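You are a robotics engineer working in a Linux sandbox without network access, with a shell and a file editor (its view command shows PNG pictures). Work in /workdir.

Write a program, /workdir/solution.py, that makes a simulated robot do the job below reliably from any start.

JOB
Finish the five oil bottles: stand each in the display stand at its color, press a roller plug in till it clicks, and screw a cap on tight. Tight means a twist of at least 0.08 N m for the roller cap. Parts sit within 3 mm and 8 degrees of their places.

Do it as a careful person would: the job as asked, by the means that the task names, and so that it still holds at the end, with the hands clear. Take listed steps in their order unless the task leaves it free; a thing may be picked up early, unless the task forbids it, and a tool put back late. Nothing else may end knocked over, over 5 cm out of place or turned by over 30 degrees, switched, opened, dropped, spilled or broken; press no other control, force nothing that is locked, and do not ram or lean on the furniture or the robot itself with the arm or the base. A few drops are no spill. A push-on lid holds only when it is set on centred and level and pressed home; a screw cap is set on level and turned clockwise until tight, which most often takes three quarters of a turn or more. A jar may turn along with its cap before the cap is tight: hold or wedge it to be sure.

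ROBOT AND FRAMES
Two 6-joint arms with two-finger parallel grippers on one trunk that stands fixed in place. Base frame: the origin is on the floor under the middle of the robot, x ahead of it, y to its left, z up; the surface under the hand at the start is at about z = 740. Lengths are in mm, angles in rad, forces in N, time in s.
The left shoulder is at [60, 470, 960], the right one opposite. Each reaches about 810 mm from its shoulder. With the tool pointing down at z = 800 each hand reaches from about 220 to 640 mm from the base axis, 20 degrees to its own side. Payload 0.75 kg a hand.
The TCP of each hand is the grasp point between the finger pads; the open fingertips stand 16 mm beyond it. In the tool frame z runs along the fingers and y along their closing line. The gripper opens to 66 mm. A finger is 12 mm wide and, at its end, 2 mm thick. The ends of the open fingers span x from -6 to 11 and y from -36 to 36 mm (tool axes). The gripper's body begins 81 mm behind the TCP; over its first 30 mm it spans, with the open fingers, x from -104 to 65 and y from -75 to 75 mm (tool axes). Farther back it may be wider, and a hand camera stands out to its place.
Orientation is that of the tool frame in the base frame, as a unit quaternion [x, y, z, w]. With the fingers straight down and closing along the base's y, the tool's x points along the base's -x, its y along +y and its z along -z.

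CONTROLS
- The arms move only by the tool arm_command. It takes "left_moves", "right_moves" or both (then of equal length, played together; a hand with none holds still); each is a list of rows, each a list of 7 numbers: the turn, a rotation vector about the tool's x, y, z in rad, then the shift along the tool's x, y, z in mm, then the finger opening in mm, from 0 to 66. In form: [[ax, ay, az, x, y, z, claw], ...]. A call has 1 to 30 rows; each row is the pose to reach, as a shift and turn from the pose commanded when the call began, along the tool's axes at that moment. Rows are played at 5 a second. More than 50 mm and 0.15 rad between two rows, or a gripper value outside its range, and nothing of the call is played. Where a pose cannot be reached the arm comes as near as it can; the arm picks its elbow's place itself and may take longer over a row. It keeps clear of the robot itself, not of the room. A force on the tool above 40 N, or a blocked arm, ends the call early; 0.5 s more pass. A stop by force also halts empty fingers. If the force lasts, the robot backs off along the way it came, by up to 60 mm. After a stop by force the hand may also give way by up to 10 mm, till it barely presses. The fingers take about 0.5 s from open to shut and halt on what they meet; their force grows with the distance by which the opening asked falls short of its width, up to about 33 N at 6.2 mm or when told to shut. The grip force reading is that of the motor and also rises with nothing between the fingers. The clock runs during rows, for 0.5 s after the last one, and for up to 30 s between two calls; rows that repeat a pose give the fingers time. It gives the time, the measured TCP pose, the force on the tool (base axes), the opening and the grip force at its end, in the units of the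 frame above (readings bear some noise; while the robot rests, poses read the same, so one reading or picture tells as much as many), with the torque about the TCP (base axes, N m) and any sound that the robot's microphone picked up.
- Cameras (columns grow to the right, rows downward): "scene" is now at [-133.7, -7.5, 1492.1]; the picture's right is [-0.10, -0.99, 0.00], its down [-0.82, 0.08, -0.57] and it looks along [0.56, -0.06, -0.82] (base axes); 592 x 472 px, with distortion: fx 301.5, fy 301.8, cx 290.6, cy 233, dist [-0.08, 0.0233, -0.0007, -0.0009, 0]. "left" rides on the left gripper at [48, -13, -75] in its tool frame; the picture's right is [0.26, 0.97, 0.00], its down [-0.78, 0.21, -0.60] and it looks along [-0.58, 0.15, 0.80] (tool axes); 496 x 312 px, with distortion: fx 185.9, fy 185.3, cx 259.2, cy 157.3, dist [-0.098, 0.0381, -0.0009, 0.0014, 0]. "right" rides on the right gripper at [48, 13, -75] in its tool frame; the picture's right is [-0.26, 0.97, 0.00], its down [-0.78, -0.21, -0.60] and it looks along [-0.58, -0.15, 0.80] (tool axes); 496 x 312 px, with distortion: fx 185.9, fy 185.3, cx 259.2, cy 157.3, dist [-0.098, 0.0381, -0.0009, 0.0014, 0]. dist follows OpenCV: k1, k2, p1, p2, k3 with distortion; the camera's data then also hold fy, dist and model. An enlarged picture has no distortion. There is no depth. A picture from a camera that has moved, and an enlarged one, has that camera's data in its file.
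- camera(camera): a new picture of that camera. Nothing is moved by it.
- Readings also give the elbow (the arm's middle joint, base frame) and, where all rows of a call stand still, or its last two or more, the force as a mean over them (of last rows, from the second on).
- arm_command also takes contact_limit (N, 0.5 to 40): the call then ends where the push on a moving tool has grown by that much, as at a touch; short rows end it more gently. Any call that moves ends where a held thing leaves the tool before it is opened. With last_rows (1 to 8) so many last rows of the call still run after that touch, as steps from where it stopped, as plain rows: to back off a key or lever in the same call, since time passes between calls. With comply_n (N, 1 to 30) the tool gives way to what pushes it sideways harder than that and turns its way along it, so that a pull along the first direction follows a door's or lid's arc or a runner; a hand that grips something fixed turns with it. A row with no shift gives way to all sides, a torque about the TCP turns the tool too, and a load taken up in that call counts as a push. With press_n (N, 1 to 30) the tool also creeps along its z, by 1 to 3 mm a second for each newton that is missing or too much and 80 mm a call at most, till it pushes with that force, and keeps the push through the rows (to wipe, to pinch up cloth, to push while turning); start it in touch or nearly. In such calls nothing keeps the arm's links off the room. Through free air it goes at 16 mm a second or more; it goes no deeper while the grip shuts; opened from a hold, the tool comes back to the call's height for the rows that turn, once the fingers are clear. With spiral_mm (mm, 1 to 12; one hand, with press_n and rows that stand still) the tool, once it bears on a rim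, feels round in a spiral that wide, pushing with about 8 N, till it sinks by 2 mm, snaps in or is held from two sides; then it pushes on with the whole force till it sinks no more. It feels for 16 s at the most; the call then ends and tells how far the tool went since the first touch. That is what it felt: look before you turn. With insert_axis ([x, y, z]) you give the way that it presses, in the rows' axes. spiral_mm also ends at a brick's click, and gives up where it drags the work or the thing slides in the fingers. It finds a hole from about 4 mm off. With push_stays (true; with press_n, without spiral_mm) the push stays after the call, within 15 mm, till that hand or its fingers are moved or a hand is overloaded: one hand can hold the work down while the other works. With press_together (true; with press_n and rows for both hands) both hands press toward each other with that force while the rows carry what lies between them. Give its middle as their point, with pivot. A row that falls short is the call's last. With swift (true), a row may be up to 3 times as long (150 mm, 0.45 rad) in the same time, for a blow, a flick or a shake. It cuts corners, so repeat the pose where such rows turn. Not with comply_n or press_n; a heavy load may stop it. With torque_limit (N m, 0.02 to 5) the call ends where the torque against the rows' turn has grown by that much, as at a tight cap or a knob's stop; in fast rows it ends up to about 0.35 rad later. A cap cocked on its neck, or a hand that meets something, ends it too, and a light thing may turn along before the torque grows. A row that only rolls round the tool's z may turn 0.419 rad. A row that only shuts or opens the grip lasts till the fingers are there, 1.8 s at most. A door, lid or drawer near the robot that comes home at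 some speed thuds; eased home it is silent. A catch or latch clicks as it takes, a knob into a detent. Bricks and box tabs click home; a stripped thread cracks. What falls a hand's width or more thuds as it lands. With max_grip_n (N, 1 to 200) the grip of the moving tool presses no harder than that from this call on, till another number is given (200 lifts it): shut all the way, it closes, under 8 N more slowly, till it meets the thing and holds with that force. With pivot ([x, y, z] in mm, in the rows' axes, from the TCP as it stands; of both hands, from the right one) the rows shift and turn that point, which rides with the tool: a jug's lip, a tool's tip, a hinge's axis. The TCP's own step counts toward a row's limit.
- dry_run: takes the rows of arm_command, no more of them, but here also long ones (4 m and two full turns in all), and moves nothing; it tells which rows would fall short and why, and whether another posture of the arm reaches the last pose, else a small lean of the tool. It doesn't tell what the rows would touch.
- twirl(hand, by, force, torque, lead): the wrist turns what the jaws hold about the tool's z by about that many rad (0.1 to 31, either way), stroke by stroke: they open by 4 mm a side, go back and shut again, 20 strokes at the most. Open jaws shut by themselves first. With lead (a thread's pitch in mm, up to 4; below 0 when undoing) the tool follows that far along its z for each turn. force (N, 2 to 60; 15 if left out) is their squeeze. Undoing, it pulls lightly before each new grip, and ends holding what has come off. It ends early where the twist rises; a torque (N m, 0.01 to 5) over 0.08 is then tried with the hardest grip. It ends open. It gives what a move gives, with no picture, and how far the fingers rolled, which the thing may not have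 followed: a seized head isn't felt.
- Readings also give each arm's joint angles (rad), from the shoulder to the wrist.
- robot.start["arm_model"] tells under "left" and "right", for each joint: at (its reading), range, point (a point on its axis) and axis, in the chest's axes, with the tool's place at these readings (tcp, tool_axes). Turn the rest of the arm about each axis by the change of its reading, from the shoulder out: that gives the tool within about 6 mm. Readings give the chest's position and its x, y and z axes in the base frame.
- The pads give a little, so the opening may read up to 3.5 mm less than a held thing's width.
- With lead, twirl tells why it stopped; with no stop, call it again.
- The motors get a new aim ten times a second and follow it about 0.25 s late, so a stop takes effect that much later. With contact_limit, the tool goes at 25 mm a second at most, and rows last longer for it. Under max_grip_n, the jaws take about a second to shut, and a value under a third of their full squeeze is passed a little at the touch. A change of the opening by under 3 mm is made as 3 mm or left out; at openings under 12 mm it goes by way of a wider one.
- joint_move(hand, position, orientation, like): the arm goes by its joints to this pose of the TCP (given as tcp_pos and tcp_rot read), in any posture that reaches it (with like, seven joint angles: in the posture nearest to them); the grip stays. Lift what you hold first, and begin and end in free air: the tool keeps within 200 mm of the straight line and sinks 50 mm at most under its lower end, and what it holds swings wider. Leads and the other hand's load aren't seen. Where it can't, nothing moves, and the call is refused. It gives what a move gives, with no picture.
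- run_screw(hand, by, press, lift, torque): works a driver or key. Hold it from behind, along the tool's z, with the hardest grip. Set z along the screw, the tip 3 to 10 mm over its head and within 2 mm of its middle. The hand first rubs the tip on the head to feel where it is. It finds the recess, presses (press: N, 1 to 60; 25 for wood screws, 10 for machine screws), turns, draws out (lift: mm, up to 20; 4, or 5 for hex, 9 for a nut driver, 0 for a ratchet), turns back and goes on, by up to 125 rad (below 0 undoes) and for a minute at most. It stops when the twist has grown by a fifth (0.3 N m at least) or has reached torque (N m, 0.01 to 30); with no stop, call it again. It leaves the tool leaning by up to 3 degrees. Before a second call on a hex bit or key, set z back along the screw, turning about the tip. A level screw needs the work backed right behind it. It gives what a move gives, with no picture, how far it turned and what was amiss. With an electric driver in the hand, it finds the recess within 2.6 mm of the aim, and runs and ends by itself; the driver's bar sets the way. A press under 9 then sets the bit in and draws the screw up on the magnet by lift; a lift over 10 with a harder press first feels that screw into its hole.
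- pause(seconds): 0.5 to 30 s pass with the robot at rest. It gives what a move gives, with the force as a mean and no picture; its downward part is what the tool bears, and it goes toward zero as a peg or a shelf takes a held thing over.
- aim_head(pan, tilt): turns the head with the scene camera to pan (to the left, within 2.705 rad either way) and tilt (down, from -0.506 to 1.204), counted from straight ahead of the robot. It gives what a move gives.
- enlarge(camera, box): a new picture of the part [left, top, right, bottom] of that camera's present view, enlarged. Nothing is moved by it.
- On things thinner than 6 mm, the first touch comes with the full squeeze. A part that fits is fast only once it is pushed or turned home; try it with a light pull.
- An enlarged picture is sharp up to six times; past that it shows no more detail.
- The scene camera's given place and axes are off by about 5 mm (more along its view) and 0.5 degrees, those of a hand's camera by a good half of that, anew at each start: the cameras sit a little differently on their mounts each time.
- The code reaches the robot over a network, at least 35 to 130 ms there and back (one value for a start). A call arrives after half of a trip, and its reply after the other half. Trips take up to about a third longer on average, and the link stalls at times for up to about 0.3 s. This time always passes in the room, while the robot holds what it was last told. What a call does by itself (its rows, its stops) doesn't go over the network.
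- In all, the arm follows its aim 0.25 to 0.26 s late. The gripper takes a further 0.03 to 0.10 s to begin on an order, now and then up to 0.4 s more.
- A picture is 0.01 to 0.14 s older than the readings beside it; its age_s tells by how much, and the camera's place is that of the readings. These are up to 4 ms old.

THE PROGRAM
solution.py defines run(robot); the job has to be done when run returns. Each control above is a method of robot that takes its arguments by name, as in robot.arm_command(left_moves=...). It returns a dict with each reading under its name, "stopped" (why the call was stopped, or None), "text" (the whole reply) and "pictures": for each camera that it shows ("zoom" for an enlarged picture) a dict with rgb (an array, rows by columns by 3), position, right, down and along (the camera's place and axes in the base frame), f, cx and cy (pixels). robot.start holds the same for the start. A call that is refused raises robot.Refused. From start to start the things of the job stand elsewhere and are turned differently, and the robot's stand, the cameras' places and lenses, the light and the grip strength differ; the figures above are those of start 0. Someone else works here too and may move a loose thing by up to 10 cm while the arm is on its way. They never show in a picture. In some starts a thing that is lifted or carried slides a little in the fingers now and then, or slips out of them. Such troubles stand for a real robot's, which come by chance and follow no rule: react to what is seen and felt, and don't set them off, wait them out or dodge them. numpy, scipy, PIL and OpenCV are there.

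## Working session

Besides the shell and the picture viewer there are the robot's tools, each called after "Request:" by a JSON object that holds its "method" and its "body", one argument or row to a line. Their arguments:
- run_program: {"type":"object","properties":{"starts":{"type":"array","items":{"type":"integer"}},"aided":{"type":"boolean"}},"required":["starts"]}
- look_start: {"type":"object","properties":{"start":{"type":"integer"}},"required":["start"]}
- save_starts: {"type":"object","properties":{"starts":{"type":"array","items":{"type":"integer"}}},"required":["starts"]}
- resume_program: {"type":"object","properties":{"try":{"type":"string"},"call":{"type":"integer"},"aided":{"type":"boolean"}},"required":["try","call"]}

Start 0 reads:
time_s: 0.0
left_tcp_pos: [279.4, 78.2, 1048.5]
left_tcp_rot: [0.002, 1.0, 0.004, -0.003]
left_wrist_force: [-0.5, -0.3, -0.8]
left_ft_torque: [-0.06, -0.01, 0.01]
left_opening: 66.0
left_grip_force: 0.1
left_joint angles: [1.059, 0.325, 0.0, 1.169, 0.002, 1.658, 1.056]
left_elbow: [134.1, 337.2, 1225.0]
right_tcp_pos: [373.4, -188.7, 1015.8]
right_tcp_rot: [-0.001, 1.0, -0.004, -0.004]
right_wrist_force: [-0.3, 0.4, -0.1]
right_ft_torque: [0.0, 0.02, -0.01]
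right_opening: 66.0
right_grip_force: 0.1
right_joint angles: [0.731, 0.222, 0.0, 1.429, 0.0, 1.501, 0.73]
right_elbow: [152.0, -387.0, 1240.0]
chest position: [-0.0, -0.2, 960.0]
chest axes: [[1.0, 0.0, 0.0], [0.0, 1.0, 0.0], [0.0, 0.0, 1.0]]
head pan, tilt: [-0.103, 0.967]
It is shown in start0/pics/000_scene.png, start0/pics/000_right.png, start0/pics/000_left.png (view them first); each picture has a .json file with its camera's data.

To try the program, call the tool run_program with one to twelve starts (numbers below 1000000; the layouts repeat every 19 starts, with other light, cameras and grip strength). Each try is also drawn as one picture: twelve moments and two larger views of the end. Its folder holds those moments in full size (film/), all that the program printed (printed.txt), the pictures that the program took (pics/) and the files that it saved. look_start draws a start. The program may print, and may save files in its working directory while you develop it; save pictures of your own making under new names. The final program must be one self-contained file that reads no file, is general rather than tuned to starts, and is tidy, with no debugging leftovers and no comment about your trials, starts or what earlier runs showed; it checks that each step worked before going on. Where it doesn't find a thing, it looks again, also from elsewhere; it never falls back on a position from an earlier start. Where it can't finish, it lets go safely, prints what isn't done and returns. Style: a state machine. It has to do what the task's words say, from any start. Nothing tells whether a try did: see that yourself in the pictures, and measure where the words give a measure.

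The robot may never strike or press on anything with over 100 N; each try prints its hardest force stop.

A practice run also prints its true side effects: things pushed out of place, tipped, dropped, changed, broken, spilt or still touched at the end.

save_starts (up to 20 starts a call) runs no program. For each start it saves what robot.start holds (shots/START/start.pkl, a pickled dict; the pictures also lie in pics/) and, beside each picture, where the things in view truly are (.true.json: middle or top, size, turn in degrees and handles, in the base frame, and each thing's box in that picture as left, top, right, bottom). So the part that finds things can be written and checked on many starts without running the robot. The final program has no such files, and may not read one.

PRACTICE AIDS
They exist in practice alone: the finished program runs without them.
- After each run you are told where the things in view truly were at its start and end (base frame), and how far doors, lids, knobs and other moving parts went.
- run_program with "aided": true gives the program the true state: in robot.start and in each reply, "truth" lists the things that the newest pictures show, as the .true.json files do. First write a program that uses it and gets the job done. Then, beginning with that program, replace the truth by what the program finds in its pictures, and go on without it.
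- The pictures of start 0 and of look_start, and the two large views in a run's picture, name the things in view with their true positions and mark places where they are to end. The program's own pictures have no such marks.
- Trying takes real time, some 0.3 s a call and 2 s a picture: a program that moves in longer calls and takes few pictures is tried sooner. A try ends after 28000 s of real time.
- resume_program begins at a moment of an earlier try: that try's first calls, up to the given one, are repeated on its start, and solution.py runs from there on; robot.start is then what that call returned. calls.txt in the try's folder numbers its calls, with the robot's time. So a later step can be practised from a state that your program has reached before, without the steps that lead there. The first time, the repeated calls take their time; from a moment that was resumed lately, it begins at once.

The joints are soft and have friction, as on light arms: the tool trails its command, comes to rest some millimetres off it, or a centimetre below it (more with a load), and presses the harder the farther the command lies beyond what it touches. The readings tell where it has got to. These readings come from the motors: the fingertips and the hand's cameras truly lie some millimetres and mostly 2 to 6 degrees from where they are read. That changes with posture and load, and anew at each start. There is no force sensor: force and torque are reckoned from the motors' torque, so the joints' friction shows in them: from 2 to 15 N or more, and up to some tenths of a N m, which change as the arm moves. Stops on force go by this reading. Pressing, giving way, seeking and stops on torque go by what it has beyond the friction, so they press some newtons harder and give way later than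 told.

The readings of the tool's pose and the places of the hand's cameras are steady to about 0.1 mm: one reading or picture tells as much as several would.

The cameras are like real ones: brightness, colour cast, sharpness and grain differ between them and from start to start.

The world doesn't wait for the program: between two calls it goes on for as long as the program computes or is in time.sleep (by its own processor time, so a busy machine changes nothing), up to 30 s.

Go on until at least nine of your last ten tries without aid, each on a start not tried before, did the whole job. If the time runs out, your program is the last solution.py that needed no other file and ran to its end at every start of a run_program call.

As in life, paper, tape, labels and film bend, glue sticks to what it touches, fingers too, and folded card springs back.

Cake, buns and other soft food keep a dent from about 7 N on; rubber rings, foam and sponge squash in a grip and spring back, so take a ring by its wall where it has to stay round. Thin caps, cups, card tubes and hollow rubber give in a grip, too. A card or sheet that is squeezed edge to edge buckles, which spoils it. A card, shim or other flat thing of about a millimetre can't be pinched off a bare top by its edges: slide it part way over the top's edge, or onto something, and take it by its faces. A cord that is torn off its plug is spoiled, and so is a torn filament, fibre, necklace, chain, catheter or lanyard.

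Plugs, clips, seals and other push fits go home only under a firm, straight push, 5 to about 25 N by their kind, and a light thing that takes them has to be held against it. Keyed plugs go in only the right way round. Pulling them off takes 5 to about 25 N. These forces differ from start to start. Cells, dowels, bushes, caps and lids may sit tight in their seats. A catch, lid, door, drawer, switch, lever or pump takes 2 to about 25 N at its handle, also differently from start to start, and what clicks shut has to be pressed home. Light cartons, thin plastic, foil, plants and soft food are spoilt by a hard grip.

```bash
cd /workdir; ls -laR . | head -50; cat start0/pics/*.json; nproc; python3 -c "import cv2,scipy,numpy;print(cv2.__version__,scipy.__version__,numpy.__version__)"
```

```text
.:
total 16
drwxr-xr-x  4 agent agent 4096 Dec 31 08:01 .
drwxr-xr-x 22 root  root  4096 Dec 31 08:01 ..
drwxr-xr-x  2 agent agent 4096 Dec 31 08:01 pics
drwxr-xr-x  3 agent agent 4096 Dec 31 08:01 start0

./pics:
total 8
drwxr-xr-x 2 agent agent 4096 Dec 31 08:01 .
drwxr-xr-x 4 agent agent 4096 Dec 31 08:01 ..

./start0:
total 12
drwxr-xr-x 3 agent agent 4096 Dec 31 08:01 .
drwxr-xr-x 4 agent agent 4096 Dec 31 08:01 ..
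drwxr-xr-x 2 agent agent 4096 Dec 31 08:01 pics

./start0/pics:
total 872
drwxr-xr-x 2 agent agent   4096 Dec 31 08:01 .
drwxr-xr-x 3 agent agent   4096 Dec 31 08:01 ..
-rw-r--r-- 1 agent agent    272 Jan  1  1970 000_left.json
-rw-r--r-- 1 agent agent 238110 Jan  1  1970 000_left.png
-rw-r--r-- 1 agent agent    276 Jan  1  1970 000_right.json
-rw-r--r-- 1 agent agent 265406 Jan  1  1970 000_right.png
-rw-r--r-- 1 agent agent    275 Jan  1  1970 000_scene.json
-rw-r--r-- 1 agent agent 361613 Jan  1  1970 000_scene.png
{"position": [231.6, 64.3, 1122.7], "right": [-0.2535, 0.9673, 0.011], "down": [0.7789, 0.1973, 0.5953], "along": [0.5736, 0.1594, -0.8035], "f": 185.9, "cx": 259.2, "cy": 157.3, "fy": 185.3, "dist": [-0.098, 0.0381, -0.0009, 0.0014, 0], "model": "radial", "age_s": 0.081}{"position": [324.9, -174.3, 1090.6], "right": [0.2536, 0.9672, -0.0087], "down": [0.7796, -0.199, 0.5939], "along": [0.5727, -0.1574, -0.8045], "f": 185.9, "cx": 259.2, "cy": 157.3, "fy": 185.3, "dist": [-0.098, 0.0381, -0.0009, 0.0014, 0], "model": "radial", "age_s": 0.084}{"position": [-133.7, -7.5, 1492.1], "right": [-0.1022, -0.9948, 0.0], "down": [-0.8193, 0.0841, -0.5672], "along": [0.5642, -0.0579, -0.8236], "f": 301.5, "cx": 290.6, "cy": 233.0, "fy": 301.8, "dist": [-0.08, 0.0233, -0.0007, -0.0009, 0], "model": "radial", "age_s": 0.101}2
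4.12.0 1.16.1 2.3.5
```

View /workdir/start0/pics/000_scene.png

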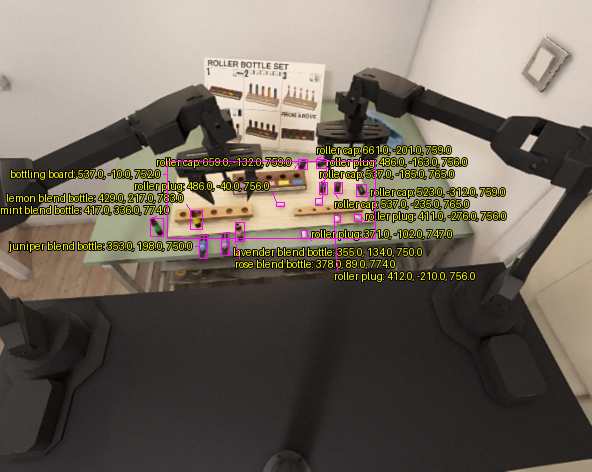

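View /workdir/start0/pics/000_right.png

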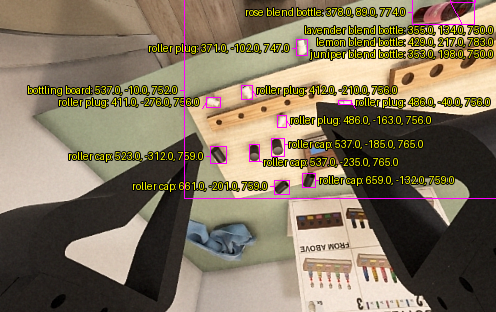

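View /workdir/start0/pics/000_left.png

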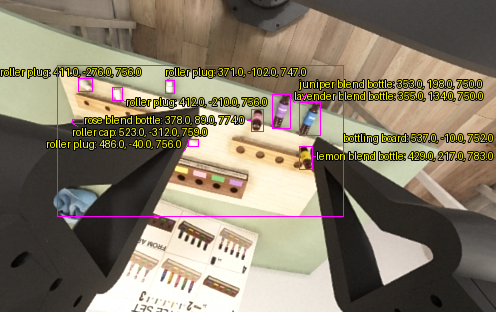

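Request:
{"method": "save_starts", "body": {
  "starts": [0,1,2,3,4,5,6,7,8,9,10,11,12,13,14,15,16,17,18]
}}

```text
shots/0: start.pkl, pics/000_scene.true.json, pics/000_right.true.json, pics/000_left.true.json
shots/1: start.pkl, pics/000_scene.true.json, pics/000_right.true.json, pics/000_left.true.json
shots/2: start.pkl, pics/000_scene.true.json, pics/000_right.true.json, pics/000_left.true.json
shots/3: start.pkl, pics/000_scene.true.json, pics/000_right.true.json, pics/000_left.true.json
shots/4: start.pkl, pics/000_scene.true.json, pics/000_right.true.json, pics/000_left.true.json
shots/5: start.pkl, pics/000_scene.true.json, pics/000_right.true.json, pics/000_left.true.json
shots/6: start.pkl, pics/000_scene.true.json, pics/000_right.true.json, pics/000_left.true.json
shots/7: start.pkl, pics/000_scene.true.json, pics/000_right.true.json, pics/000_left.true.json
shots/8: start.pkl, pics/000_scene.true.json, pics/000_right.true.json, pics/000_left.true.json
shots/9: start.pkl, pics/000_scene.true.json, pics/000_right.true.json, pics/000_left.true.json
shots/10: start.pkl, pics/000_scene.true.json, pics/000_right.true.json, pics/000_left.true.json
shots/11: start.pkl, pics/000_scene.true.json, pics/000_right.true.json, pics/000_left.true.json
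shots/12: start.pkl, pics/000_scene.true.json, pics/000_right.true.json, pics/000_left.true.json
shots/13: start.pkl, pics/000_scene.true.json, pics/000_right.true.json, pics/000_left.true.json
shots/14: start.pkl, pics/000_scene.true.json, pics/000_right.true.json, pics/000_left.true.json
shots/15: start.pkl, pics/000_scene.true.json, pics/000_right.true.json, pics/000_left.true.json
shots/16: start.pkl, pics/000_scene.true.json, pics/000_right.true.json, pics/000_left.true.json
shots/17: start.pkl, pics/000_scene.true.json, pics/000_right.true.json, pics/000_left.true.json
shots/18: start.pkl, pics/000_scene.true.json, pics/000_right.true.json, pics/000_left.true.json
```

Request:
{"method": "look_start", "body": {
  "start": 1
}}

```text
time_s: 0.0
left_tcp_pos: [340.3, 98.5, 1014.4]
left_tcp_rot: [0.0, 1.0, 0.005, -0.005]
left_wrist_force: [0.5, 0.3, -0.3]
left_ft_torque: [0.04, -0.01, 0.02]
left_opening: 65.9
left_grip_force: 0.1
left_joint angles: [0.925, 0.386, 0.0, 1.19, 0.0, 1.58, 0.923]
left_elbow: [160.9, 335.9, 1216.0]
right_tcp_pos: [386.7, -158.0, 967.7]
right_tcp_rot: [-0.001, 1.0, -0.005, -0.005]
right_wrist_force: [0.6, 0.8, 0.6]
right_ft_torque: [-0.01, 0.02, 0.01]
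right_opening: 65.9
right_grip_force: 0.2
right_joint angles: [0.763, 0.353, 0.0, 1.4, 0.0, 1.405, 0.759]
right_elbow: [174.9, -360.1, 1221.0]
chest position: [-0.1, -0.0, 960.1]
chest axes: [[1.0, 0.0, 0.0], [0.0, 1.0, 0.0], [0.0, 0.0, 1.0]]
head pan, tilt: [0.042, 0.991]
pictures: runs/002_start1/pics/000_scene.png, runs/002_start1/pics/000_right.png, runs/002_start1/pics/000_left.png
```

```bash
cd /workdir; ls shots/0 shots/0/pics; cat shots/0/pics/000_scene.true.json; python3 -c "
import pickle
d=pickle.load(open('shots/0/start.pkl','rb'))
for k,v in d.items():
    if k!='pictures': print(k,':',v)
print(d['pictures']['scene'].keys())
"
```

```text
shots/0:
pics
start.pkl

shots/0/pics:
000_left.json
000_left.png
000_left.true.json
000_right.json
000_right.png
000_right.true.json
000_scene.json
000_scene.png
000_scene.true.json
{"time_s": 0.0, "things": [{"name": "lavender blend bottle", "centre": [355.0, 134.0, 750.0], "size": [20.0, 20.0, 69.0], "yaw": -88.0, "tilt": 90, "foot_top_z": [738.0, 762.0], "box": [221, 233, 229, 255]}, {"name": "mint blend bottle", "centre": [417.0, 336.0, 774.0], "size": [20.0, 20.0, 69.0], "yaw": 144.0, "tilt": 0, "foot_top_z": [740.0, 809.0], "box": [150, 218, 163, 236]}, {"name": "rose blend bottle", "centre": [378.0, 89.0, 774.0], "size": [20.0, 20.0, 69.0], "yaw": 31.0, "tilt": 0, "foot_top_z": [740.0, 809.0], "box": [235, 222, 244, 241]}, {"name": "lemon blend bottle", "centre": [429.0, 217.0, 783.0], "size": [20.0, 20.0, 69.0], "yaw": 104.0, "tilt": 0, "foot_top_z": [749.0, 818.0], "box": [190, 210, 202, 229]}, {"name": "juniper blend bottle", "centre": [353.0, 198.0, 750.0], "size": [20.0, 20.0, 69.0], "yaw": -91.0, "tilt": 90, "foot_top_z": [736.0, 764.0], "box": [199, 235, 207, 258]}, {"name": "roller plug", "centre": [486.0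, -40.0, 756.0], "size": [15.0, 15.0, 23.0], "yaw": 166.0, "tilt": 93, "foot_top_z": [748.0, 764.0], "box": [276, 202, 284, 206]}, {"name": "roller cap", "centre": [537.0, -185.0, 765.0], "size": [22.0, 21.0, 32.0], "yaw": 0.0, "tilt": 0, "foot_top_z": [749.0, 781.0], "box": [319, 182, 327, 194]}, {"name": "roller plug", "centre": [371.0, -102.0, 747.0], "size": [15.0, 15.0, 23.0], "yaw": 89.0, "tilt": 93, "foot_top_z": [737.0, 758.0], "box": [301, 230, 307, 238]}, {"name": "roller cap", "centre": [537.0, -235.0, 765.0], "size": [22.0, 21.0, 32.0], "yaw": 0.0, "tilt": 0, "foot_top_z": [749.0, 781.0], "box": [334, 182, 342, 193]}, {"name": "roller plug", "centre": [486.0, -163.0, 756.0], "size": [15.0, 15.0, 23.0], "yaw": -125.0, "tilt": 93, "foot_top_z": [748.0, 764.0], "box": [315, 198, 322, 205]}, {"name": "roller cap", "centre": [523.0, -312.0, 759.0], "size": [22.0, 21.0, 32.0], "yaw": -83.0, "tilt": 89, "foot_top_z": [749.0, 770.0], "box": [356, 184, 366, 196]}, {"name": "roller plug", "centre": [412.0, -210.0, 756.0], "size": [15.0, 15.0, 23.0], "yaw": -76.0, "tilt": 93, "foot_top_z": [748.0, 764.0], "box": [334, 215, 340, 222]}, {"name": "roller cap", "centre": [659.0, -132.0, 759.0], "size": [22.0, 21.0, 32.0], "yaw": 64.0, "tilt": 89, "foot_top_z": [749.0, 770.0], "box": [298, 159, 307, 169]}, {"name": "roller plug", "centre": [411.0, -276.0, 756.0], "size": [15.0, 15.0, 23.0], "yaw": 136.0, "tilt": 93, "foot_top_z": [745.0, 767.0], "box": [354, 214, 361, 221]}, {"name": "roller cap", "centre": [661.0, -201.0, 759.0], "size": [22.0, 21.0, 32.0], "yaw": 35.0, "tilt": 89, "foot_top_z": [749.0, 770.0], "box": [316, 159, 326, 168]}, {"name": "bottling board", "centre": [537.0, -10.0, 752.0], "size": [640.0, 280.0, 25.0], "yaw": -90.0, "tilt": 0, "foot_top_z": [740.0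, 765.0], "box": [167, 161, 375, 238]}]}stopped : None
text : time_s: 0.0
left_tcp_pos: [279.4, 78.2, 1048.5]
left_tcp_rot: [0.002, 1.0, 0.004, -0.003]
left_wrist_force: [-0.5, -0.3, -0.8]
left_ft_torque: [-0.06, -0.01, 0.01]
left_opening: 66.0
left_grip_force: 0.1
left_joint angles: [1.059, 0.325, 0.0, 1.169, 0.002, 1.658, 1.056]
left_elbow: [134.1, 337.2, 1225.0]
right_tcp_pos: [373.4, -188.7, 1015.8]
right_tcp_rot: [-0.001, 1.0, -0.004, -0.004]
right_wrist_force: [-0.3, 0.4, -0.1]
right_ft_torque: [0.0, 0.02, -0.01]
right_opening: 66.0
right_grip_force: 0.1
right_joint angles: [0.731, 0.222, 0.0, 1.429, 0.0, 1.501, 0.73]
right_elbow: [152.0, -387.0, 1240.0]
chest position: [-0.0, -0.2, 960.0]
chest axes: [[1.0, 0.0, 0.0], [0.0, 1.0, 0.0], [0.0, 0.0, 1.0]]
head pan, tilt: [-0.103, 0.967]
time_s : 0.0
left_tcp_pos : [279.4, 78.2, 1048.5]
left_tcp_rot : [0.002, 1.0, 0.004, -0.003]
left_wrist_force : [-0.5, -0.3, -0.8]
left_ft_torque : [-0.06, -0.01, 0.01]
left_opening : 66.0
left_grip_force : 0.1
left_joint angles : [1.059, 0.325, 0.0, 1.169, 0.002, 1.658, 1.056]
left_elbow : [134.1, 337.2, 1225.0]
right_tcp_pos : [373.4, -188.7, 1015.8]
right_tcp_rot : [-0.001, 1.0, -0.004, -0.004]
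right_wrist_force : [-0.3, 0.4, -0.1]
right_ft_torque : [0.0, 0.02, -0.01]
right_opening : 66.0
right_grip_force : 0.1
right_joint angles : [0.731, 0.222, 0.0, 1.429, 0.0, 1.501, 0.73]
right_elbow : [152.0, -387.0, 1240.0]
chest position : [-0.0, -0.2, 960.0]
chest axes : [[1.0, 0.0, 0.0], [0.0, 1.0, 0.0], [0.0, 0.0, 1.0]]
head pan, tilt : [-0.103, 0.967]
arm_model : {'left': {'at': [1.05959, 0.32463, 0.0, 1.17024, 0.00122, 1.65824, 1.05558], 'range': [[-3.05433, 3.05433], [-1.81514, 1.22173], [0.0, 0.0], [0.03491, 3.10669], [-3.05433, 3.05433], [-1.8326, 2.19911], [-3.05433, 3.05433]], 'point': [[60.0, 470.0, -48.0], [60.0, 470.0, 0.0], [60.0, 470.0, 0.0], [134.4, 337.3, 265.3], [232.0, 163.4, 280.5], [280.8, 76.4, 288.1], [280.1, 77.4, 183.3]], 'axis': [[0.0, 0.0, -1.0], [0.8722, 0.4892, 0.0], [0.0, 0.0, 0.0], [0.8722, 0.4892, 0.0], [-0.4878, 0.8697, -0.0758], [0.8722, 0.4891, -0.0012], [0.0067, -0.0095, 0.9999]], 'slides': [False, False, False, False, False, False, False], 'tcp': [279.5, 78.3, 88.4], 'tool_axes': [[-1.0, 0.0034, 0.0059], [0.0035, 1.0, 0.0094], [-0.0059, 0.0095, -0.9999]]}, 'right': {'at': [0.73199, 0.22201, 0.0, 1.42908, -0.0007, 1.50151, 0.72937], 'range': [[-3.05433, 3.05433], [-1.81514, 1.22173], [0.0, 0.0], [0.03491, 3.10669], [-3.05433, 3.05433], [-1.8326, 2.19911], [-3.05433, 3.05433]], 'point': [[60.0, -470.0, -48.1], [60.0, -470.0, 0.0], [60.0, -470.0, 0.0], [152.4, -387.0, 279.5], [300.6, -253.8, 263.5], [374.8, -187.2, 255.5], [374.0, -188.0, 150.7]], 'axis': [[0.0, 0.0, 1.0], [-0.6684, 0.7438, 0.0], [0.0, 0.0, 0.0], [-0.6684, 0.7438, 0.0], [0.7414, 0.6662, -0.0802], [-0.6684, 0.7438, -0.0007], [-0.0078, -0.0079, -0.9999]], 'slides': [False, False, False, False, False, False, False], 'tcp': [373.3, -188.7, 55.7], 'tool_axes': [[-1.0, -0.0019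, 0.007], [-0.002, 1.0, -0.0079], [-0.007, -0.0079, -0.9999]]}}
dict_keys(['position', 'right', 'down', 'along', 'f', 'cx', 'cy', 'fy', 'dist', 'model', 'age_s', 'rgb'])
```

View /workdir/runs/002_start1/pics/000_scene.png

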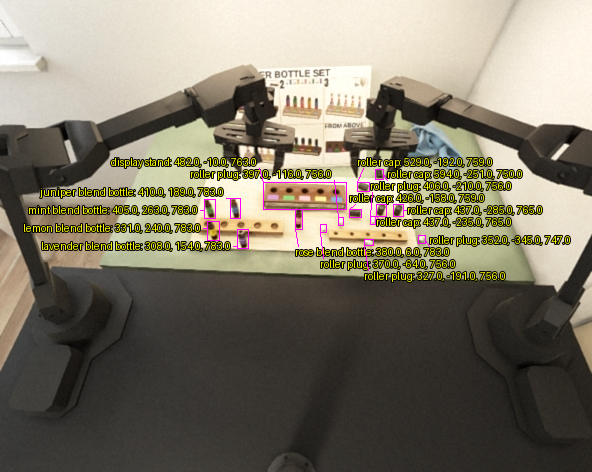

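```bash
cd /workdir; cat > dump.py <<'E'
import json,sys,pickle
for s in range(19):
    th={}
    for c in ['scene','left','right']:
        for t in json.load(open(f'shots/{s}/pics/000_{c}.true.json'))['things']:
            th[(t['name'],tuple(t['centre']))]=t
    print('--',s)
    for k in sorted(th):
        t=th[k]
        ex={a:b for a,b in t.items() if a not in('name','centre','size','yaw','tilt','foot_top_z','box')}
        print(' ',t['name'].replace(' blend','').replace('roller ',''),[int(x) for x in t['centre']],int(t['yaw']),t['tilt'],t['size'] if 'stand' in t['name'] else '',ex or '',end=';')
    print()
E
python3 dump.py
```

```text
-- 0
  bottling board [537, -10, 752] -90 0  ;  juniper bottle [353, 198, 750] -91 90  ;  lavender bottle [355, 134, 750] -88 90  ;  lemon bottle [429, 217, 783] 104 0  ;  mint bottle [417, 336, 774] 144 0  ;  cap [523, -312, 759] -83 89  ;  cap [537, -235, 765] 0 0  ;  cap [537, -185, 765] 0 0  ;  cap [659, -132, 759] 64 89  ;  cap [661, -201, 759] 35 89  ;  plug [371, -102, 747] 89 93  ;  plug [411, -276, 756] 136 93  ;  plug [412, -210, 756] -76 93  ;  plug [486, -163, 756] -125 93  ;  plug [486, -40, 756] 166 93  ;  rose bottle [378, 89, 774] 31 0  ;
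-- 1
  display stand [482, -10, 763] -90 0 [244.0, 72.0, 28.0] ;  juniper bottle [410, 189, 783] 103 0  ;  lavender bottle [308, 154, 783] 16 0  ;  lemon bottle [331, 240, 783] -94 0  ;  mint bottle [405, 263, 783] 121 0  ;  cap [426, -158, 759] -6 89  ;  cap [437, -285, 765] 0 0  ;  cap [437, -235, 765] 0 0  ;  cap [529, -192, 759] -27 89  ;  cap [594, -251, 750] 88 89  ;  plug [327, -191, 756] -21 93  ;  plug [352, -345, 747] -125 93  ;  plug [370, -64, 756] -65 93  ;  plug [397, -116, 756] -97 93  ;  plug [406, -210, 756] 88 93  ;  rose bottle [380, 6, 783] -163 0  ;
-- 2
  bottling board [387, -110, 752] -90 0  ;  display stand [432, -110, 763] -90 0 [244.0, 72.0, 28.0] ;  juniper bottle [235, 93, 774] 151 0  ;  lavender bottle [348, 19, 783] 5 0  ;  lemon bottle [212, 155, 750] 82 90  ;  mint bottle [230, 207, 774] -147 0  ;  cap [366, -227, 759] 8 89  ;  cap [387, -385, 765] 0 0  ;  cap [412, -348, 759] -77 89  ;  cap [457, -335, 765] 0 0  ;  cap [462, -263, 759] 123 89  ;  plug [253, -409, 756] -5 93  ;  plug [253, -315, 756] -39 93  ;  plug [309, -163, 756] 20 93  ;  plug [333, -230, 756] -76 93  ;  rose bottle [269, -32, 783] 52 0  ;
-- 3
  bottling board [387, -60, 752] -90 0  ;  display stand [432, -60, 763] -90 0 [244.0, 72.0, 28.0] ;  juniper bottle [317, 119, 787] 36 0  ;  lavender bottle [265, 96, 783] 128 0  ;  lemon bottle [273, 150, 783] 38 0  ;  mint bottle [321, 305, 774] -165 0  ;  cap [366, -221, 759] 177 89  ;  cap [374, -322, 759] 22 89  ;  cap [387, -285, 765] 0 0  ;  cap [455, -221, 759] -177 89  ;  cap [511, -277, 759] -30 89  ;  plug [271, -178, 756] -36 93  ;  plug [302, -330, 765] 0 0  ;  plug [302, -240, 765] 0 0  ;  plug [340, -135, 756] 173 93  ;  rose bottle [251, 17, 783] 2 0  ;
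-- 4
  display stand [382, -110, 763] -90 0 [244.0, 72.0, 28.0] ;  juniper bottle [200, 100, 783] 15 0  ;  lavender bottle [228, 36, 783] -177 0  ;  lemon bottle [312, 117, 783] 106 0  ;  mint bottle [253, 245, 750] -179 90  ;  cap [337, -385, 765] 0 0  ;  cap [337, -335, 765] 0 0  ;  cap [337, -285, 765] 0 0  ;  cap [450, -250, 759] 155 89  ;  cap [494, -333, 751] 86 90  ;  plug [224, -180, 756] -18 93  ;  plug [242, -462, 747] 8 93  ;  plug [252, -290, 765] 0 0  ;  plug [287, -367, 756] -146 93  ;  plug [313, -239, 756] 88 93  ;  rose bottle [235, -29, 783] -35 0  ;
-- 5
  bottling board [387, -160, 752] -90 0  ;  display stand [432, -160, 763] -90 0 [244.0, 72.0, 28.0] ;  juniper bottle [269, 27, 783] -121 0  ;  lavender bottle [219, 2, 774] -140 0  ;  lemon bottle [230, 80, 774] 90 0  ;  mint bottle [318, 179, 774] 138 0  ;  cap [342, -344, 759] 134 89  ;  cap [348, -399, 759] -72 89  ;  cap [363, -445, 759] -56 89  ;  cap [427, -330, 759] -22 89  ;  cap [517, -368, 759] 155 89  ;  plug [229, -235, 747] 174 93  ;  plug [266, -365, 756] 135 93  ;  plug [268, -464, 756] -35 93  ;  plug [279, -216, 756] -81 93  ;  rose bottle [286, -127, 783] 116 0  ;
-- 6
  bottling board [487, -10, 752] -90 0  ;  juniper bottle [368, 141, 783] -93 0  ;  lavender bottle [303, 108, 774] 14 0  ;  lemon bottle [372, 193, 783] 92 0  ;  mint bottle [328, 215, 774] -102 0  ;  cap [472, -258, 759] 150 89  ;  cap [481, -360, 750] -64 89  ;  cap [487, -185, 765] 0 0  ;  cap [542, -305, 759] 145 89  ;  cap [600, -193, 759] -132 89  ;  plug [333, -85, 747] 42 93  ;  plug [356, -192, 756] 53 93  ;  plug [370, -348, 747] 10 93  ;  plug [431, -226, 756] -46 93  ;  plug [454, -116, 756] -6 93  ;  rose bottle [432, 33, 783] -138 0  ;
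-- 7
  bottling board [437, -110, 752] -90 0  ;  juniper bottle [367, 69, 787] 36 0  ;  lavender bottle [329, 29, 783] -143 0  ;  lemon bottle [259, 116, 750] 90 90  ;  mint bottle [332, 206, 783] 156 0  ;  cap [390, -361, 759] 12 89  ;  cap [391, -409, 759] -151 89  ;  cap [406, -235, 759] 23 89  ;  cap [468, -338, 759] -53 89  ;  cap [472, -285, 759] 112 89  ;  plug [308, -253, 756] -151 93  ;  plug [311, -150, 756] -94 93  ;  plug [329, -393, 756] -5 93  ;  plug [349, -445, 747] 174 93  ;  plug [352, -290, 765] 0 0  ;  rose bottle [308, -59, 783] -33 0  ;
-- 8
  bottling board [487, -110, 752] -90 0  ;  display stand [532, -110, 763] -90 0 [244.0, 72.0, 28.0] ;  juniper bottle [302, 77, 750] -90 90  ;  lavender bottle [369, 2, 783] -84 0  ;  lemon bottle [355, 114, 783] -4 0  ;  mint bottle [373, 178, 783] -92 0  ;  cap [434, -326, 759] -179 89  ;  cap [479, -262, 759] 154 89  ;  cap [493, -458, 750] 6 89  ;  cap [517, -324, 759] -83 89  ;  cap [557, -285, 765] 0 0  ;  plug [318, -374, 747] -176 93  ;  plug [335, -239, 747] -7 93  ;  plug [402, -290, 765] 0 0  ;  plug [402, -200, 765] 0 0  ;  rose bottle [331, -23, 774] 147 0  ;
-- 9
  display stand [432, -60, 763] -90 0 [244.0, 72.0, 28.0] ;  juniper bottle [350, 113, 783] 134 0  ;  lavender bottle [278, 39, 783] 19 0  ;  lemon bottle [256, 169, 783] 100 0  ;  mint bottle [256, 272, 774] 37 0  ;  cap [371, -367, 759] 109 89  ;  cap [386, -208, 759] 179 89  ;  cap [414, -270, 759] 98 89  ;  cap [512, -312, 759] -177 89  ;  cap [520, -194, 759] -53 89  ;  plug [267, -354, 756] -108 93  ;  plug [302, -285, 765] 0 0  ;  plug [302, -240, 765] 0 0  ;  plug [323, -125, 756] -147 93  ;  plug [351, -188, 756] 31 93  ;  rose bottle [285, -22, 783] -77 0  ;
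-- 10
  bottling board [437, -10, 752] -90 0  ;  juniper bottle [303, 215, 783] 100 0  ;  lavender bottle [367, 121, 787] 0 0  ;  lemon bottle [327, 253, 783] -9 0  ;  mint bottle [317, 354, 750] 176 90  ;  cap [397, -195, 759] -14 89  ;  cap [402, -248, 759] -9 89  ;  cap [415, -304, 759] 95 89  ;  cap [552, -255, 759] -92 89  ;  cap [574, -179, 759] -179 89  ;  plug [301, -190, 756] 158 93  ;  plug [324, -76, 756] 146 93  ;  plug [328, -30, 756] -87 93  ;  plug [352, -280, 765] 0 0  ;  plug [352, -235, 765] 0 0  ;  rose bottle [258, 19, 750] 91 90  ;
-- 11
  bottling board [487, -60, 752] -90 0  ;  juniper bottle [417, 119, 787] 36 0  ;  lavender bottle [306, 99, 750] -92 90  ;  lemon bottle [372, 195, 783] -65 0  ;  mint bottle [418, 294, 774] -15 0  ;  cap [464, -195, 759] 38 89  ;  cap [487, -335, 765] 0 0  ;  cap [487, -285, 765] 0 0  ;  cap [557, -235, 765] 0 0  ;  cap [604, -286, 759] 97 89  ;  plug [315, -157, 747] 135 93  ;  plug [349, -302, 756] 177 93  ;  plug [362, -219, 756] 127 93  ;  plug [370, -260, 756] -82 93  ;  plug [402, -240, 765] 0 0  ;  rose bottle [356, 6, 783] 145 0  ;
-- 12
  bottling board [487, -160, 752] -90 0  ;  juniper bottle [451, -11, 783] 175 0  ;  lavender bottle [386, -65, 783] -128 0  ;  lemon bottle [371, 121, 783] 63 0  ;  mint bottle [372, 199, 750] 179 90  ;  cap [495, -420, 759] -27 89  ;  cap [500, -313, 759] 36 89  ;  cap [510, -378, 759] 100 89  ;  cap [596, -311, 759] 55 89  ;  cap [599, -374, 759] -66 89  ;  plug [324, -299, 747] -126 93  ;  plug [369, -216, 756] 14 93  ;  plug [425, -318, 756] -8 93  ;  plug [430, -380, 756] 146 93  ;  plug [431, -412, 756] -136 93  ;  rose bottle [384, -106, 783] 21 0  ;
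-- 13
  bottling board [437, -10, 752] -90 0  ;  juniper bottle [283, 152, 774] 17 0  ;  lavender bottle [367, 121, 787] 0 0  ;  lemon bottle [314, 249, 783] 108 0  ;  mint bottle [376, 344, 750] -180 90  ;  cap [437, -285, 765] 0 0  ;  cap [437, -235, 765] 0 0  ;  cap [437, -185, 765] 0 0  ;  cap [540, -182, 759] -172 89  ;  cap [633, -312, 750] 144 89  ;  plug [352, -235, 765] 0 0  ;  plug [384, -102, 756] 46 93  ;  plug [385, -352, 747] -87 93  ;  plug [403, -195, 756] -15 93  ;  plug [409, -137, 756] 109 93  ;  rose bottle [393, 29, 783] -92 0  ;
-- 14
  bottling board [537, -60, 752] -90 0  ;  juniper bottle [424, 112, 783] 104 0  ;  lavender bottle [423, 75, 783] 24 0  ;  lemon bottle [383, 151, 774] 166 0  ;  mint bottle [480, 251, 783] -81 0  ;  cap [498, -283, 759] 132 89  ;  cap [525, -414, 750] -157 89  ;  cap [537, -235, 765] 0 0  ;  cap [599, -274, 759] 50 89  ;  cap [607, -235, 765] 0 0  ;  plug [359, -339, 747] -168 93  ;  plug [372, -156, 747] 112 93  ;  plug [403, -269, 756] 1 93  ;  plug [409, -237, 756] 67 93  ;  plug [463, -99, 756] -51 93  ;  rose bottle [420, -27, 783] -114 0  ;
-- 15
  bottling board [387, -60, 752] -90 0  ;  display stand [432, -60, 763] -90 0 [244.0, 72.0, 28.0] ;  juniper bottle [317, 119, 787] 36 0  ;  lavender bottle [212, 99, 750] -89 90  ;  lemon bottle [212, 192, 750] 94 90  ;  mint bottle [293, 289, 774] -57 0  ;  cap [360, -205, 759] 23 89  ;  cap [387, -285, 765] 0 0  ;  cap [405, -346, 759] -31 89  ;  cap [452, -266, 759] -175 89  ;  cap [497, -177, 759] 86 89  ;  plug [264, -206, 756] 144 93  ;  plug [302, -285, 765] 0 0  ;  plug [302, -240, 765] 0 0  ;  plug [344, -324, 756] -2 93  ;  rose bottle [235, 41, 774] -175 0  ;
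-- 16
  bottling board [487, -60, 752] -90 0  ;  juniper bottle [359, 87, 783] 61 0  ;  lavender bottle [302, 24, 750] 89 90  ;  lemon bottle [305, 200, 750] 86 90  ;  mint bottle [411, 272, 774] -17 0  ;  cap [487, -335, 765] 0 0  ;  cap [487, -285, 765] 0 0  ;  cap [487, -235, 765] 0 0  ;  cap [552, -315, 759] 74 89  ;  cap [575, -213, 759] -121 89  ;  plug [306, -213, 747] -92 93  ;  plug [307, -304, 747] 1 93  ;  plug [393, -393, 747] 167 93  ;  plug [402, -195, 765] 0 0  ;  plug [466, -168, 756] -79 93  ;  rose bottle [356, -26, 783] -113 0  ;
-- 17
  bottling board [437, -60, 752] -90 0  ;  juniper bottle [367, 119, 787] 36 0  ;  lavender bottle [251, 77, 750] 85 90  ;  lemon bottle [310, 144, 783] -97 0  ;  mint bottle [260, 182, 750] -90 90  ;  cap [437, -335, 765] 0 0  ;  cap [452, -284, 759] 122 89  ;  cap [456, -213, 759] -62 89  ;  cap [515, -226, 759] 144 89  ;  cap [606, -312, 750] -14 89  ;  plug [305, -252, 756] 111 93  ;  plug [381, -165, 756] -125 93  ;  plug [384, -284, 756] -59 93  ;  plug [384, -99, 756] 86 93  ;  plug [404, -389, 747] 97 93  ;  rose bottle [419, 46, 783] 29 0  ;
-- 18
  bottling board [537, -10, 752] -90 0  ;  juniper bottle [370, 144, 774] 70 0  ;  lavender bottle [516, 106, 783] 108 0  ;  lemon bottle [467, 217, 787] 27 0  ;  mint bottle [499, 268, 783] 102 0  ;  cap [537, -285, 765] 0 0  ;  cap [537, -185, 765] 0 0  ;  cap [563, -227, 759] 88 89  ;  cap [663, -252, 759] -6 89  ;  cap [672, -190, 759] -28 89  ;  plug [366, -255, 747] -82 93  ;  plug [401, -232, 756] -168 93  ;  plug [403, -167, 756] -34 93  ;  plug [442, -45, 756] 103 93  ;  plug [490, -112, 756] 171 93  ;  rose bottle [417, 61, 783] -53 0  ;
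```

```bash
cd /workdir; cat > solution.py <<'E'
import numpy as np, pickle
def run(robot):
    s=robot.start
    print(s.get('truth'))
    r=robot.joint_move(hand='left',position=[300,420,1000],orientation=[0,1,0,0]); print(r['text'])
    r=robot.joint_move(hand='right',position=[300,-520,1000],orientation=[0,1,0,0]); print(r['text'])
    r=robot.camera(camera='scene'); print(r['text'])
    for b in ([240,55,390,175],[190,150,430,270],[255,165,355,225],[195,185,295,260],[320,160,420,260]):
        r=robot.enlarge(camera='scene',box=b); print(r['text'],r['pictures'].keys(), r['pictures']['zoom']['rgb'].shape)
    r=robot.joint_move(hand='right',position=[420,-200,860],orientation=[0,1,0,0]); print(r['text'])
    r=robot.camera(camera='right'); print(r['text'],r.get('truth'))
    r=robot.enlarge(camera='right',box=[150,50,350,200]); print(r['text'])
    r=robot.joint_move(hand='left',position=[380,200,900],orientation=[0,1,0,0]); print(r['text'])
    r=robot.camera(camera='left'); print(r['text'])
    r=robot.enlarge(camera='left',box=[150,50,350,200]); print(r['text'])
    r=robot.arm_command(left_moves=[[0,0,0,0,0,0,20]]*3); print(r['text'],r['pictures'].keys())
    r=robot.arm_command(right_moves=[[0,0,0,0,0,0,0]]*3); print(r['text'],r['pictures'].keys())
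E
```

```text
(no output)
```

Request:
{"method": "run_program", "body": {
  "starts": [1],
  "aided": true
}}

```text
start 1: the program ran to its end; ended at 10 s after 16 calls; force stops 0; side effects: none; picture: runs/003_start1/film.png
truly, at the start (base frame, mm): lavender blend bottle middle [308.0, 154.0, 783.0], turned 16.0 degrees; mint blend bottle middle [405.0, 263.0, 783.0], turned 121.0 degrees; rose blend bottle middle [380.0, 6.0, 783.0], turned -163.0 degrees; lemon blend bottle middle [331.0, 240.0, 783.0], turned -94.0 degrees; juniper blend bottle middle [410.0, 189.0, 783.0], turned 103.0 degrees; roller plug middle [370.0, -64.0, 756.0], turned -65.0 degrees; roller cap middle [426.0, -158.0, 759.0], turned -6.0 degrees; roller plug middle [397.0, -116.0, 756.0], turned -97.0 degrees; roller cap middle [437.0, -235.0, 765.0], turned 0.0 degrees; roller plug middle [327.0, -191.0, 756.0], turned -21.0 degrees; roller cap middle [437.0, -285.0, 765.0], turned 0.0 degrees; roller plug middle [406.0, -210.0, 756.0], turned 88.0 degrees; roller cap middle [529.0, -192.0, 759.0], turned -27.0 degrees; roller plug middle [352.0, -345.0, 747.0], turned -125.0 degrees; roller cap middle [594.0, -251.0, 750.0], turned 88.0 degrees; display stand middle [482.0, -10.0, 763.0], turned -90.0 degrees
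truly, at the end (base frame, mm): lavender blend bottle middle [308.0, 154.0, 783.0], turned 16.0 degrees; mint blend bottle middle [405.0, 263.0, 783.0], turned 121.0 degrees; rose blend bottle middle [380.0, 6.0, 783.0], turned -163.0 degrees; lemon blend bottle middle [331.0, 240.0, 783.0], turned -94.0 degrees; juniper blend bottle middle [410.0, 189.0, 783.0], turned 103.0 degrees; roller plug middle [370.0, -64.0, 756.0], turned -65.0 degrees; roller cap middle [426.0, -158.0, 759.0], turned -6.0 degrees; roller plug middle [397.0, -116.0, 756.0], turned -97.0 degrees; roller cap middle [437.0, -235.0, 765.0], turned 0.0 degrees; roller plug middle [327.0, -191.0, 756.0], turned -21.0 degrees; roller cap middle [437.0, -285.0, 765.0], turned 0.0 degrees; roller plug middle [406.0, -210.0, 756.0], turned 88.0 degrees; roller cap middle [529.0, -192.0, 759.0], turned -27.0 degrees; roller plug middle [352.0, -345.0, 747.0], turned -125.0 degrees; display stand middle [482.0, -10.0, 763.0], turned -90.0 degrees; bottling board middle [437.0, -10.0, 752.0], turned -90.0 degrees
eft_wrist_force: [-8.4, 6.5, 0.1]
left_ft_torque: [0.21, 0.15, -0.02]
left_opening: 65.9
left_grip_force: 0.1
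left_joint angles: [0.698, 0.309, 0.0, 1.717, -0.002, 1.136, 0.695]
left_elbow: [174.0, 375.1, 1228.0]
right_tcp_pos: [415.7, -203.7, 854.5]
right_tcp_rot: [-0.001, 1.0, -0.006, -0.007]
right_wrist_force: [-9.2, -6.9, 1.0]
right_ft_torque: [-0.08, 0.19, -0.02]
right_opening: 65.9
right_grip_force: 0.0
right_joint angles: [0.644, 0.463, 0.0, 1.623, -0.002, 1.075, 0.641]
right_elbow: [210.0, -358.0, 1202.0]
chest position: [-0.1, -0.0, 960.1]
chest axes: [[1.0, -0.0001, 0.0], [0.0001, 1.0, 0.0], [0.0, 0.0, 1.0]]
head pan, tilt: [0.042, 0.991]
taken
1.97 times; it has an f, cx and cy of its own
time_s: 8.9
left_tcp_pos: [377.2, 202.5, 895.1]
left_tcp_rot: [0.001, 1.0, 0.004, -0.007]
left_wrist_force: [-6.6, 5.5, 0.0]
left_mean force: [-7.01, 5.81, 0.26]
left_ft_torque: [0.05, -0.05, -0.03]
left_opening: 19.4
left_grip_force: 0.1
left_joint angles: [0.698, 0.312, 0.0, 1.716, 0.005, 1.129, 0.693]
left_elbow: [173.9, 374.0, 1227.0]
right_tcp_pos: [416.1, -203.3, 854.7]
right_tcp_rot: [-0.001, 1.0, -0.006, -0.006]
right_wrist_force: [-8.3, -6.8, 1.3]
right_mean force: [-8.24, -6.8, 1.46]
right_ft_torque: [-0.04, 0.14, 0.02]
right_opening: 65.9
right_grip_force: 0.1
right_joint angles: [0.644, 0.463, 0.0, 1.623, -0.002, 1.073, 0.641]
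right_elbow: [210.0, -358.0, 1202.0]
left joints allow a turn about the tool's z of: [3.665, -2.269]
chest position: [-0.1, -0.0, 960.1]
chest axes: [[1.0, 0.0, 0.0], [0.0, 1.0, 0.0], [0.0, 0.0, 1.0]]
head pan, tilt: [0.042, 0.991] dict_keys([])
time_s: 10.4
left_tcp_pos: [377.4, 202.3, 895.2]
left_tcp_rot: [0.001, 1.0, 0.004, -0.007]
left_wrist_force: [-6.6, 4.8, -0.1]
left_mean force: [-6.26, 5.24, 0.23]
left_ft_torque: [0.05, -0.03, -0.04]
left_opening: 19.4
left_grip_force: 0.1
left_joint angles: [0.698, 0.312, 0.0, 1.714, 0.005, 1.129, 0.693]
left_elbow: [173.9, 374.0, 1227.0]
right_tcp_pos: [416.2, -203.2, 854.5]
right_tcp_rot: [-0.001, 1.0, -0.007, -0.008]
right_wrist_force: [-10.2, -7.3, 0.9]
right_mean force: [-9.62, -7.47, 0.21]
right_ft_torque: [-0.01, -0.1, -0.01]
right_opening: 0.0
right_grip_force: 16.6
right_joint angles: [0.644, 0.466, 0.0, 1.618, -0.002, 1.08, 0.641]
right_elbow: [210.0, -357.1, 1201.2]
right joints allow a turn about the tool's z of: [2.269, -3.665]
chest position: [-0.1, -0.0, 960.1]
chest axes: [[1.0, 0.0, 0.0], [0.0, 1.0, 0.0], [0.0, 0.0, 1.0]]
head pan, tilt: [0.042, 0.991] dict_keys([])
```

```bash
cd /workdir; ls -R runs/003_start1; cat runs/003_start1/calls.txt; grep -v -E "^(left_|right_|chest|head)" runs/003_start1/printed.txt | cut -c1-1500; cat runs/003_start1/pics/*zoom.json
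```

```text
runs/003_start1:
calls.txt
film
film.png
pics
printed.txt
solution.py

runs/003_start1/film:
00_0s.png
01_0s.png
02_4s.png
03_4s.png
04_4s.png
05_4s.png
06_9s.png
07_9s.png
08_9s.png
09_9s.png
10_10s.png
11_10s.png

runs/003_start1/pics:
000_left.json
000_left.png
000_right.json
000_right.png
000_scene.json
000_scene.png
003_scene.json
003_scene.png
004_zoom.json
004_zoom.png
005_zoom.json
005_zoom.png
006_zoom.json
006_zoom.png
007_zoom.json
007_zoom.png
008_zoom.json
008_zoom.png
010_right.json
010_right.png
011_zoom.json
011_zoom.png
013_left.json
013_left.png
014_zoom.json
014_zoom.png
1 1.8 s joint_move
2 3.7 s joint_move
3 3.7 s camera
4 3.8 s enlarge
5 3.8 s enlarge
6 3.9 s enlarge
7 3.9 s enlarge
8 3.9 s enlarge
9 5.7 s joint_move
10 5.7 s camera
11 5.7 s enlarge
12 7.2 s joint_move
13 7.3 s camera
14 7.3 s enlarge
15 8.9 s arm_command
16 10.4 s arm_command
[{'name': 'lavender blend bottle', 'centre': [308.0, 154.0, 783.0], 'size': [20.0, 20.0, 69.0], 'yaw': 16.0, 'tilt': 0, 'foot_top_z': [749.0, 818.0]}, {'name': 'mint blend bottle', 'centre': [405.0, 263.0, 783.0], 'size': [20.0, 20.0, 69.0], 'yaw': 121.0, 'tilt': 0, 'foot_top_z': [749.0, 818.0]}, {'name': 'rose blend bottle', 'centre': [380.0, 6.0, 783.0], 'size': [20.0, 20.0, 69.0], 'yaw': -163.0, 'tilt': 0, 'foot_top_z': [749.0, 818.0]}, {'name': 'lemon blend bottle', 'centre': [331.0, 240.0, 783.0], 'size': [20.0, 20.0, 69.0], 'yaw': -94.0, 'tilt': 0, 'foot_top_z': [749.0, 818.0]}, {'name': 'juniper blend bottle', 'centre': [410.0, 189.0, 783.0], 'size': [20.0, 20.0, 69.0], 'yaw': 103.0, 'tilt': 0, 'foot_top_z': [749.0, 818.0]}, {'name': 'roller plug', 'centre': [370.0, -64.0, 756.0], 'size': [15.0, 15.0, 23.0], 'yaw': -65.0, 'tilt': 93, 'foot_top_z': [748.0, 764.0]}, {'name': 'roller cap', 'centre':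 [426.0, -158.0, 759.0], 'size': [22.0, 21.0, 32.0], 'yaw': -6.0, 'tilt': 89, 'foot_top_z': [749.0, 770.0]}, {'name': 'roller plug', 'centre': [397.0, -116.0, 756.0], 'size': [15.0, 15.0, 23.0], 'yaw': -97.0, 'tilt': 93, 'foot_top_z': [748.0, 764.0]}, {'name': 'roller cap', 'centre': [437.0, -235.0, 765.0], 'size': [22.0, 21.0, 32.0], 'yaw': 0.0, 'tilt': 0, 'foot_top_z': [749.0, 781.0]}, {'name': 'roller plug', 'centre': [327.0, -191.0, 756.0], 'size': [15.0, 15.0, 23.0], 'yaw': -21.0, 'tilt': 93, 'foot_top_z': [748.0, 764.0]}, {'name': 'roller cap', 'centre': [437.0, -285.0, 7
time_s: 1.8
time_s: 3.7
taken
3.80 times; it has an f, cx and cy of its own dict_keys(['zoom']) (476, 592, 3)
2.42 times; it has an f, cx and cy of its own dict_keys(['zoom']) (476, 592, 3)
5.88 times; it has an f, cx and cy of its own dict_keys(['zoom']) (476, 592, 3)
5.87 times; it has an f, cx and cy of its own dict_keys(['zoom']) (476, 592, 3)
4.69 times; it has an f, cx and cy of its own dict_keys(['zoom']) (476, 592, 3)
time_s: 5.7
taken [{'name': 'lavender blend bottle', 'centre': [308.0, 154.0, 783.0], 'size': [20.0, 20.0, 69.0], 'yaw': 16.0, 'tilt': 0, 'foot_top_z': [749.0, 818.0]}, {'name': 'mint blend bottle', 'centre': [405.0, 263.0, 783.0], 'size': [20.0, 20.0, 69.0], 'yaw': 121.0, 'tilt': 0, 'foot_top_z': [749.0, 818.0]}, {'name': 'rose blend bottle', 'centre': [380.0, 6.0, 783.0], 'size': [20.0, 20.0, 69.0], 'yaw': -163.0, 'tilt': 0, 'foot_top_z': [749.0, 818.0]}, {'name': 'lemon blend bottle', 'centre': [331.0, 240.0, 783.0], 'size': [20.0, 20.0, 69.0], 'yaw': -94.0, 'tilt': 0, 'foot_top_z': [749.0, 818.0]}, {'name': 'juniper blend bottle', 'centre': [410.0, 189.0, 783.0], 'size': [20.0, 20.0, 69.0], 'yaw': 103.0, 'tilt': 0, 'foot_top_z': [749.0, 818.0]}, {'name': 'roller plug', 'centre':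 [370.0, -64.0, 756.0], 'size': [15.0, 15.0, 23.0], 'yaw': -65.0, 'tilt': 93, 'foot_top_z': [748.0, 764.0]}, {'name': 'roller cap', 'centre': [426.0, -158.0, 759.0], 'size': [22.0, 21.0, 32.0], 'yaw': -6.0, 'tilt': 89, 'foot_top_z': [749.0, 770.0]}, {'name': 'roller plug', 'centre': [397.0, -116.0, 756.0], 'size': [15.0, 15.0, 23.0], 'yaw': -97.0, 'tilt': 93, 'foot_top_z': [748.0, 764.0]}, {'name': 'roller cap', 'centre': [437.0, -235.0, 765.0], 'size': [22.0, 21.0, 32.0], 'yaw': 0.0, 'tilt': 0, 'foot_top_z': [749.0, 781.0]}, {'name': 'roller plug', 'centre': [327.0, -191.0, 756.0], 'size': [15.0, 15.0, 23.0], 'yaw': -21.0, 'tilt': 93, 'foot_top_z': [748.0, 764.0]}, {'name': 'roller cap', 'centre': [437.0, -28
1.97 times; it has an f, cx and cy of its own
time_s: 7.2
taken
1.97 times; it has an f, cx and cy of its own
time_s: 8.9
left joints allow a turn about the tool's z of: [3.665, -2.269]
time_s: 10.4
right joints allow a turn about the tool's z of: [2.269, -3.665]
{"position": [-134.9, 2.9, 1490.4], "right": [0.0412, -0.9991, 0.0], "down": [-0.8358, -0.0345, -0.5479], "along": [0.5474, 0.0226, -0.8366], "f": 1183.2, "cx": 199.1, "cy": 696.8, "age_s": 0.049}{"position": [-134.9, 2.9, 1490.4], "right": [0.0412, -0.9991, 0.0], "down": [-0.8358, -0.0345, -0.5479], "along": [0.5474, 0.0226, -0.8366], "f": 754.6, "cx": 246.7, "cy": 294.9, "age_s": 0.032}{"position": [-134.9, 2.9, 1490.4], "right": [0.0413, -0.9991, 0.0], "down": [-0.8358, -0.0345, -0.5479], "along": [0.5474, 0.0226, -0.8366], "f": 1832.6, "cx": 210.3, "cy": 462.8, "age_s": 0.048}{"position": [-134.9, 2.9, 1490.4], "right": [0.0413, -0.9991, 0.0], "down": [-0.8358, -0.0345, -0.5479], "along": [0.5474, 0.0226, -0.8366], "f": 1829.4, "cx": 565.8, "cy": 299.9, "age_s": 0.022}{"position": [-134.9, 2.9, 1490.4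], "right": [0.0413, -0.9991, 0.0], "down": [-0.8358, -0.0345, -0.5479], "along": [0.5474, 0.0226, -0.8366], "f": 1459.9, "cx": -82.1, "cy": 347.6, "age_s": 0.028}{"position": [369.3, -191.0, 929.8], "right": [0.2522, 0.9675, -0.0172], "down": [0.7844, -0.194, 0.5891], "along": [0.5667, -0.1621, -0.8079], "f": 366.3, "cx": 268.3, "cy": 223.7, "age_s": 0.03}{"position": [329.6, 191.3, 970.0], "right": [-0.255, 0.9668, 0.0176], "down": [0.7842, 0.1961, 0.5887], "along": [0.5656, 0.1638, -0.8082], "f": 366.3, "cx": 268.3, "cy": 223.7, "age_s": 0.035}
```

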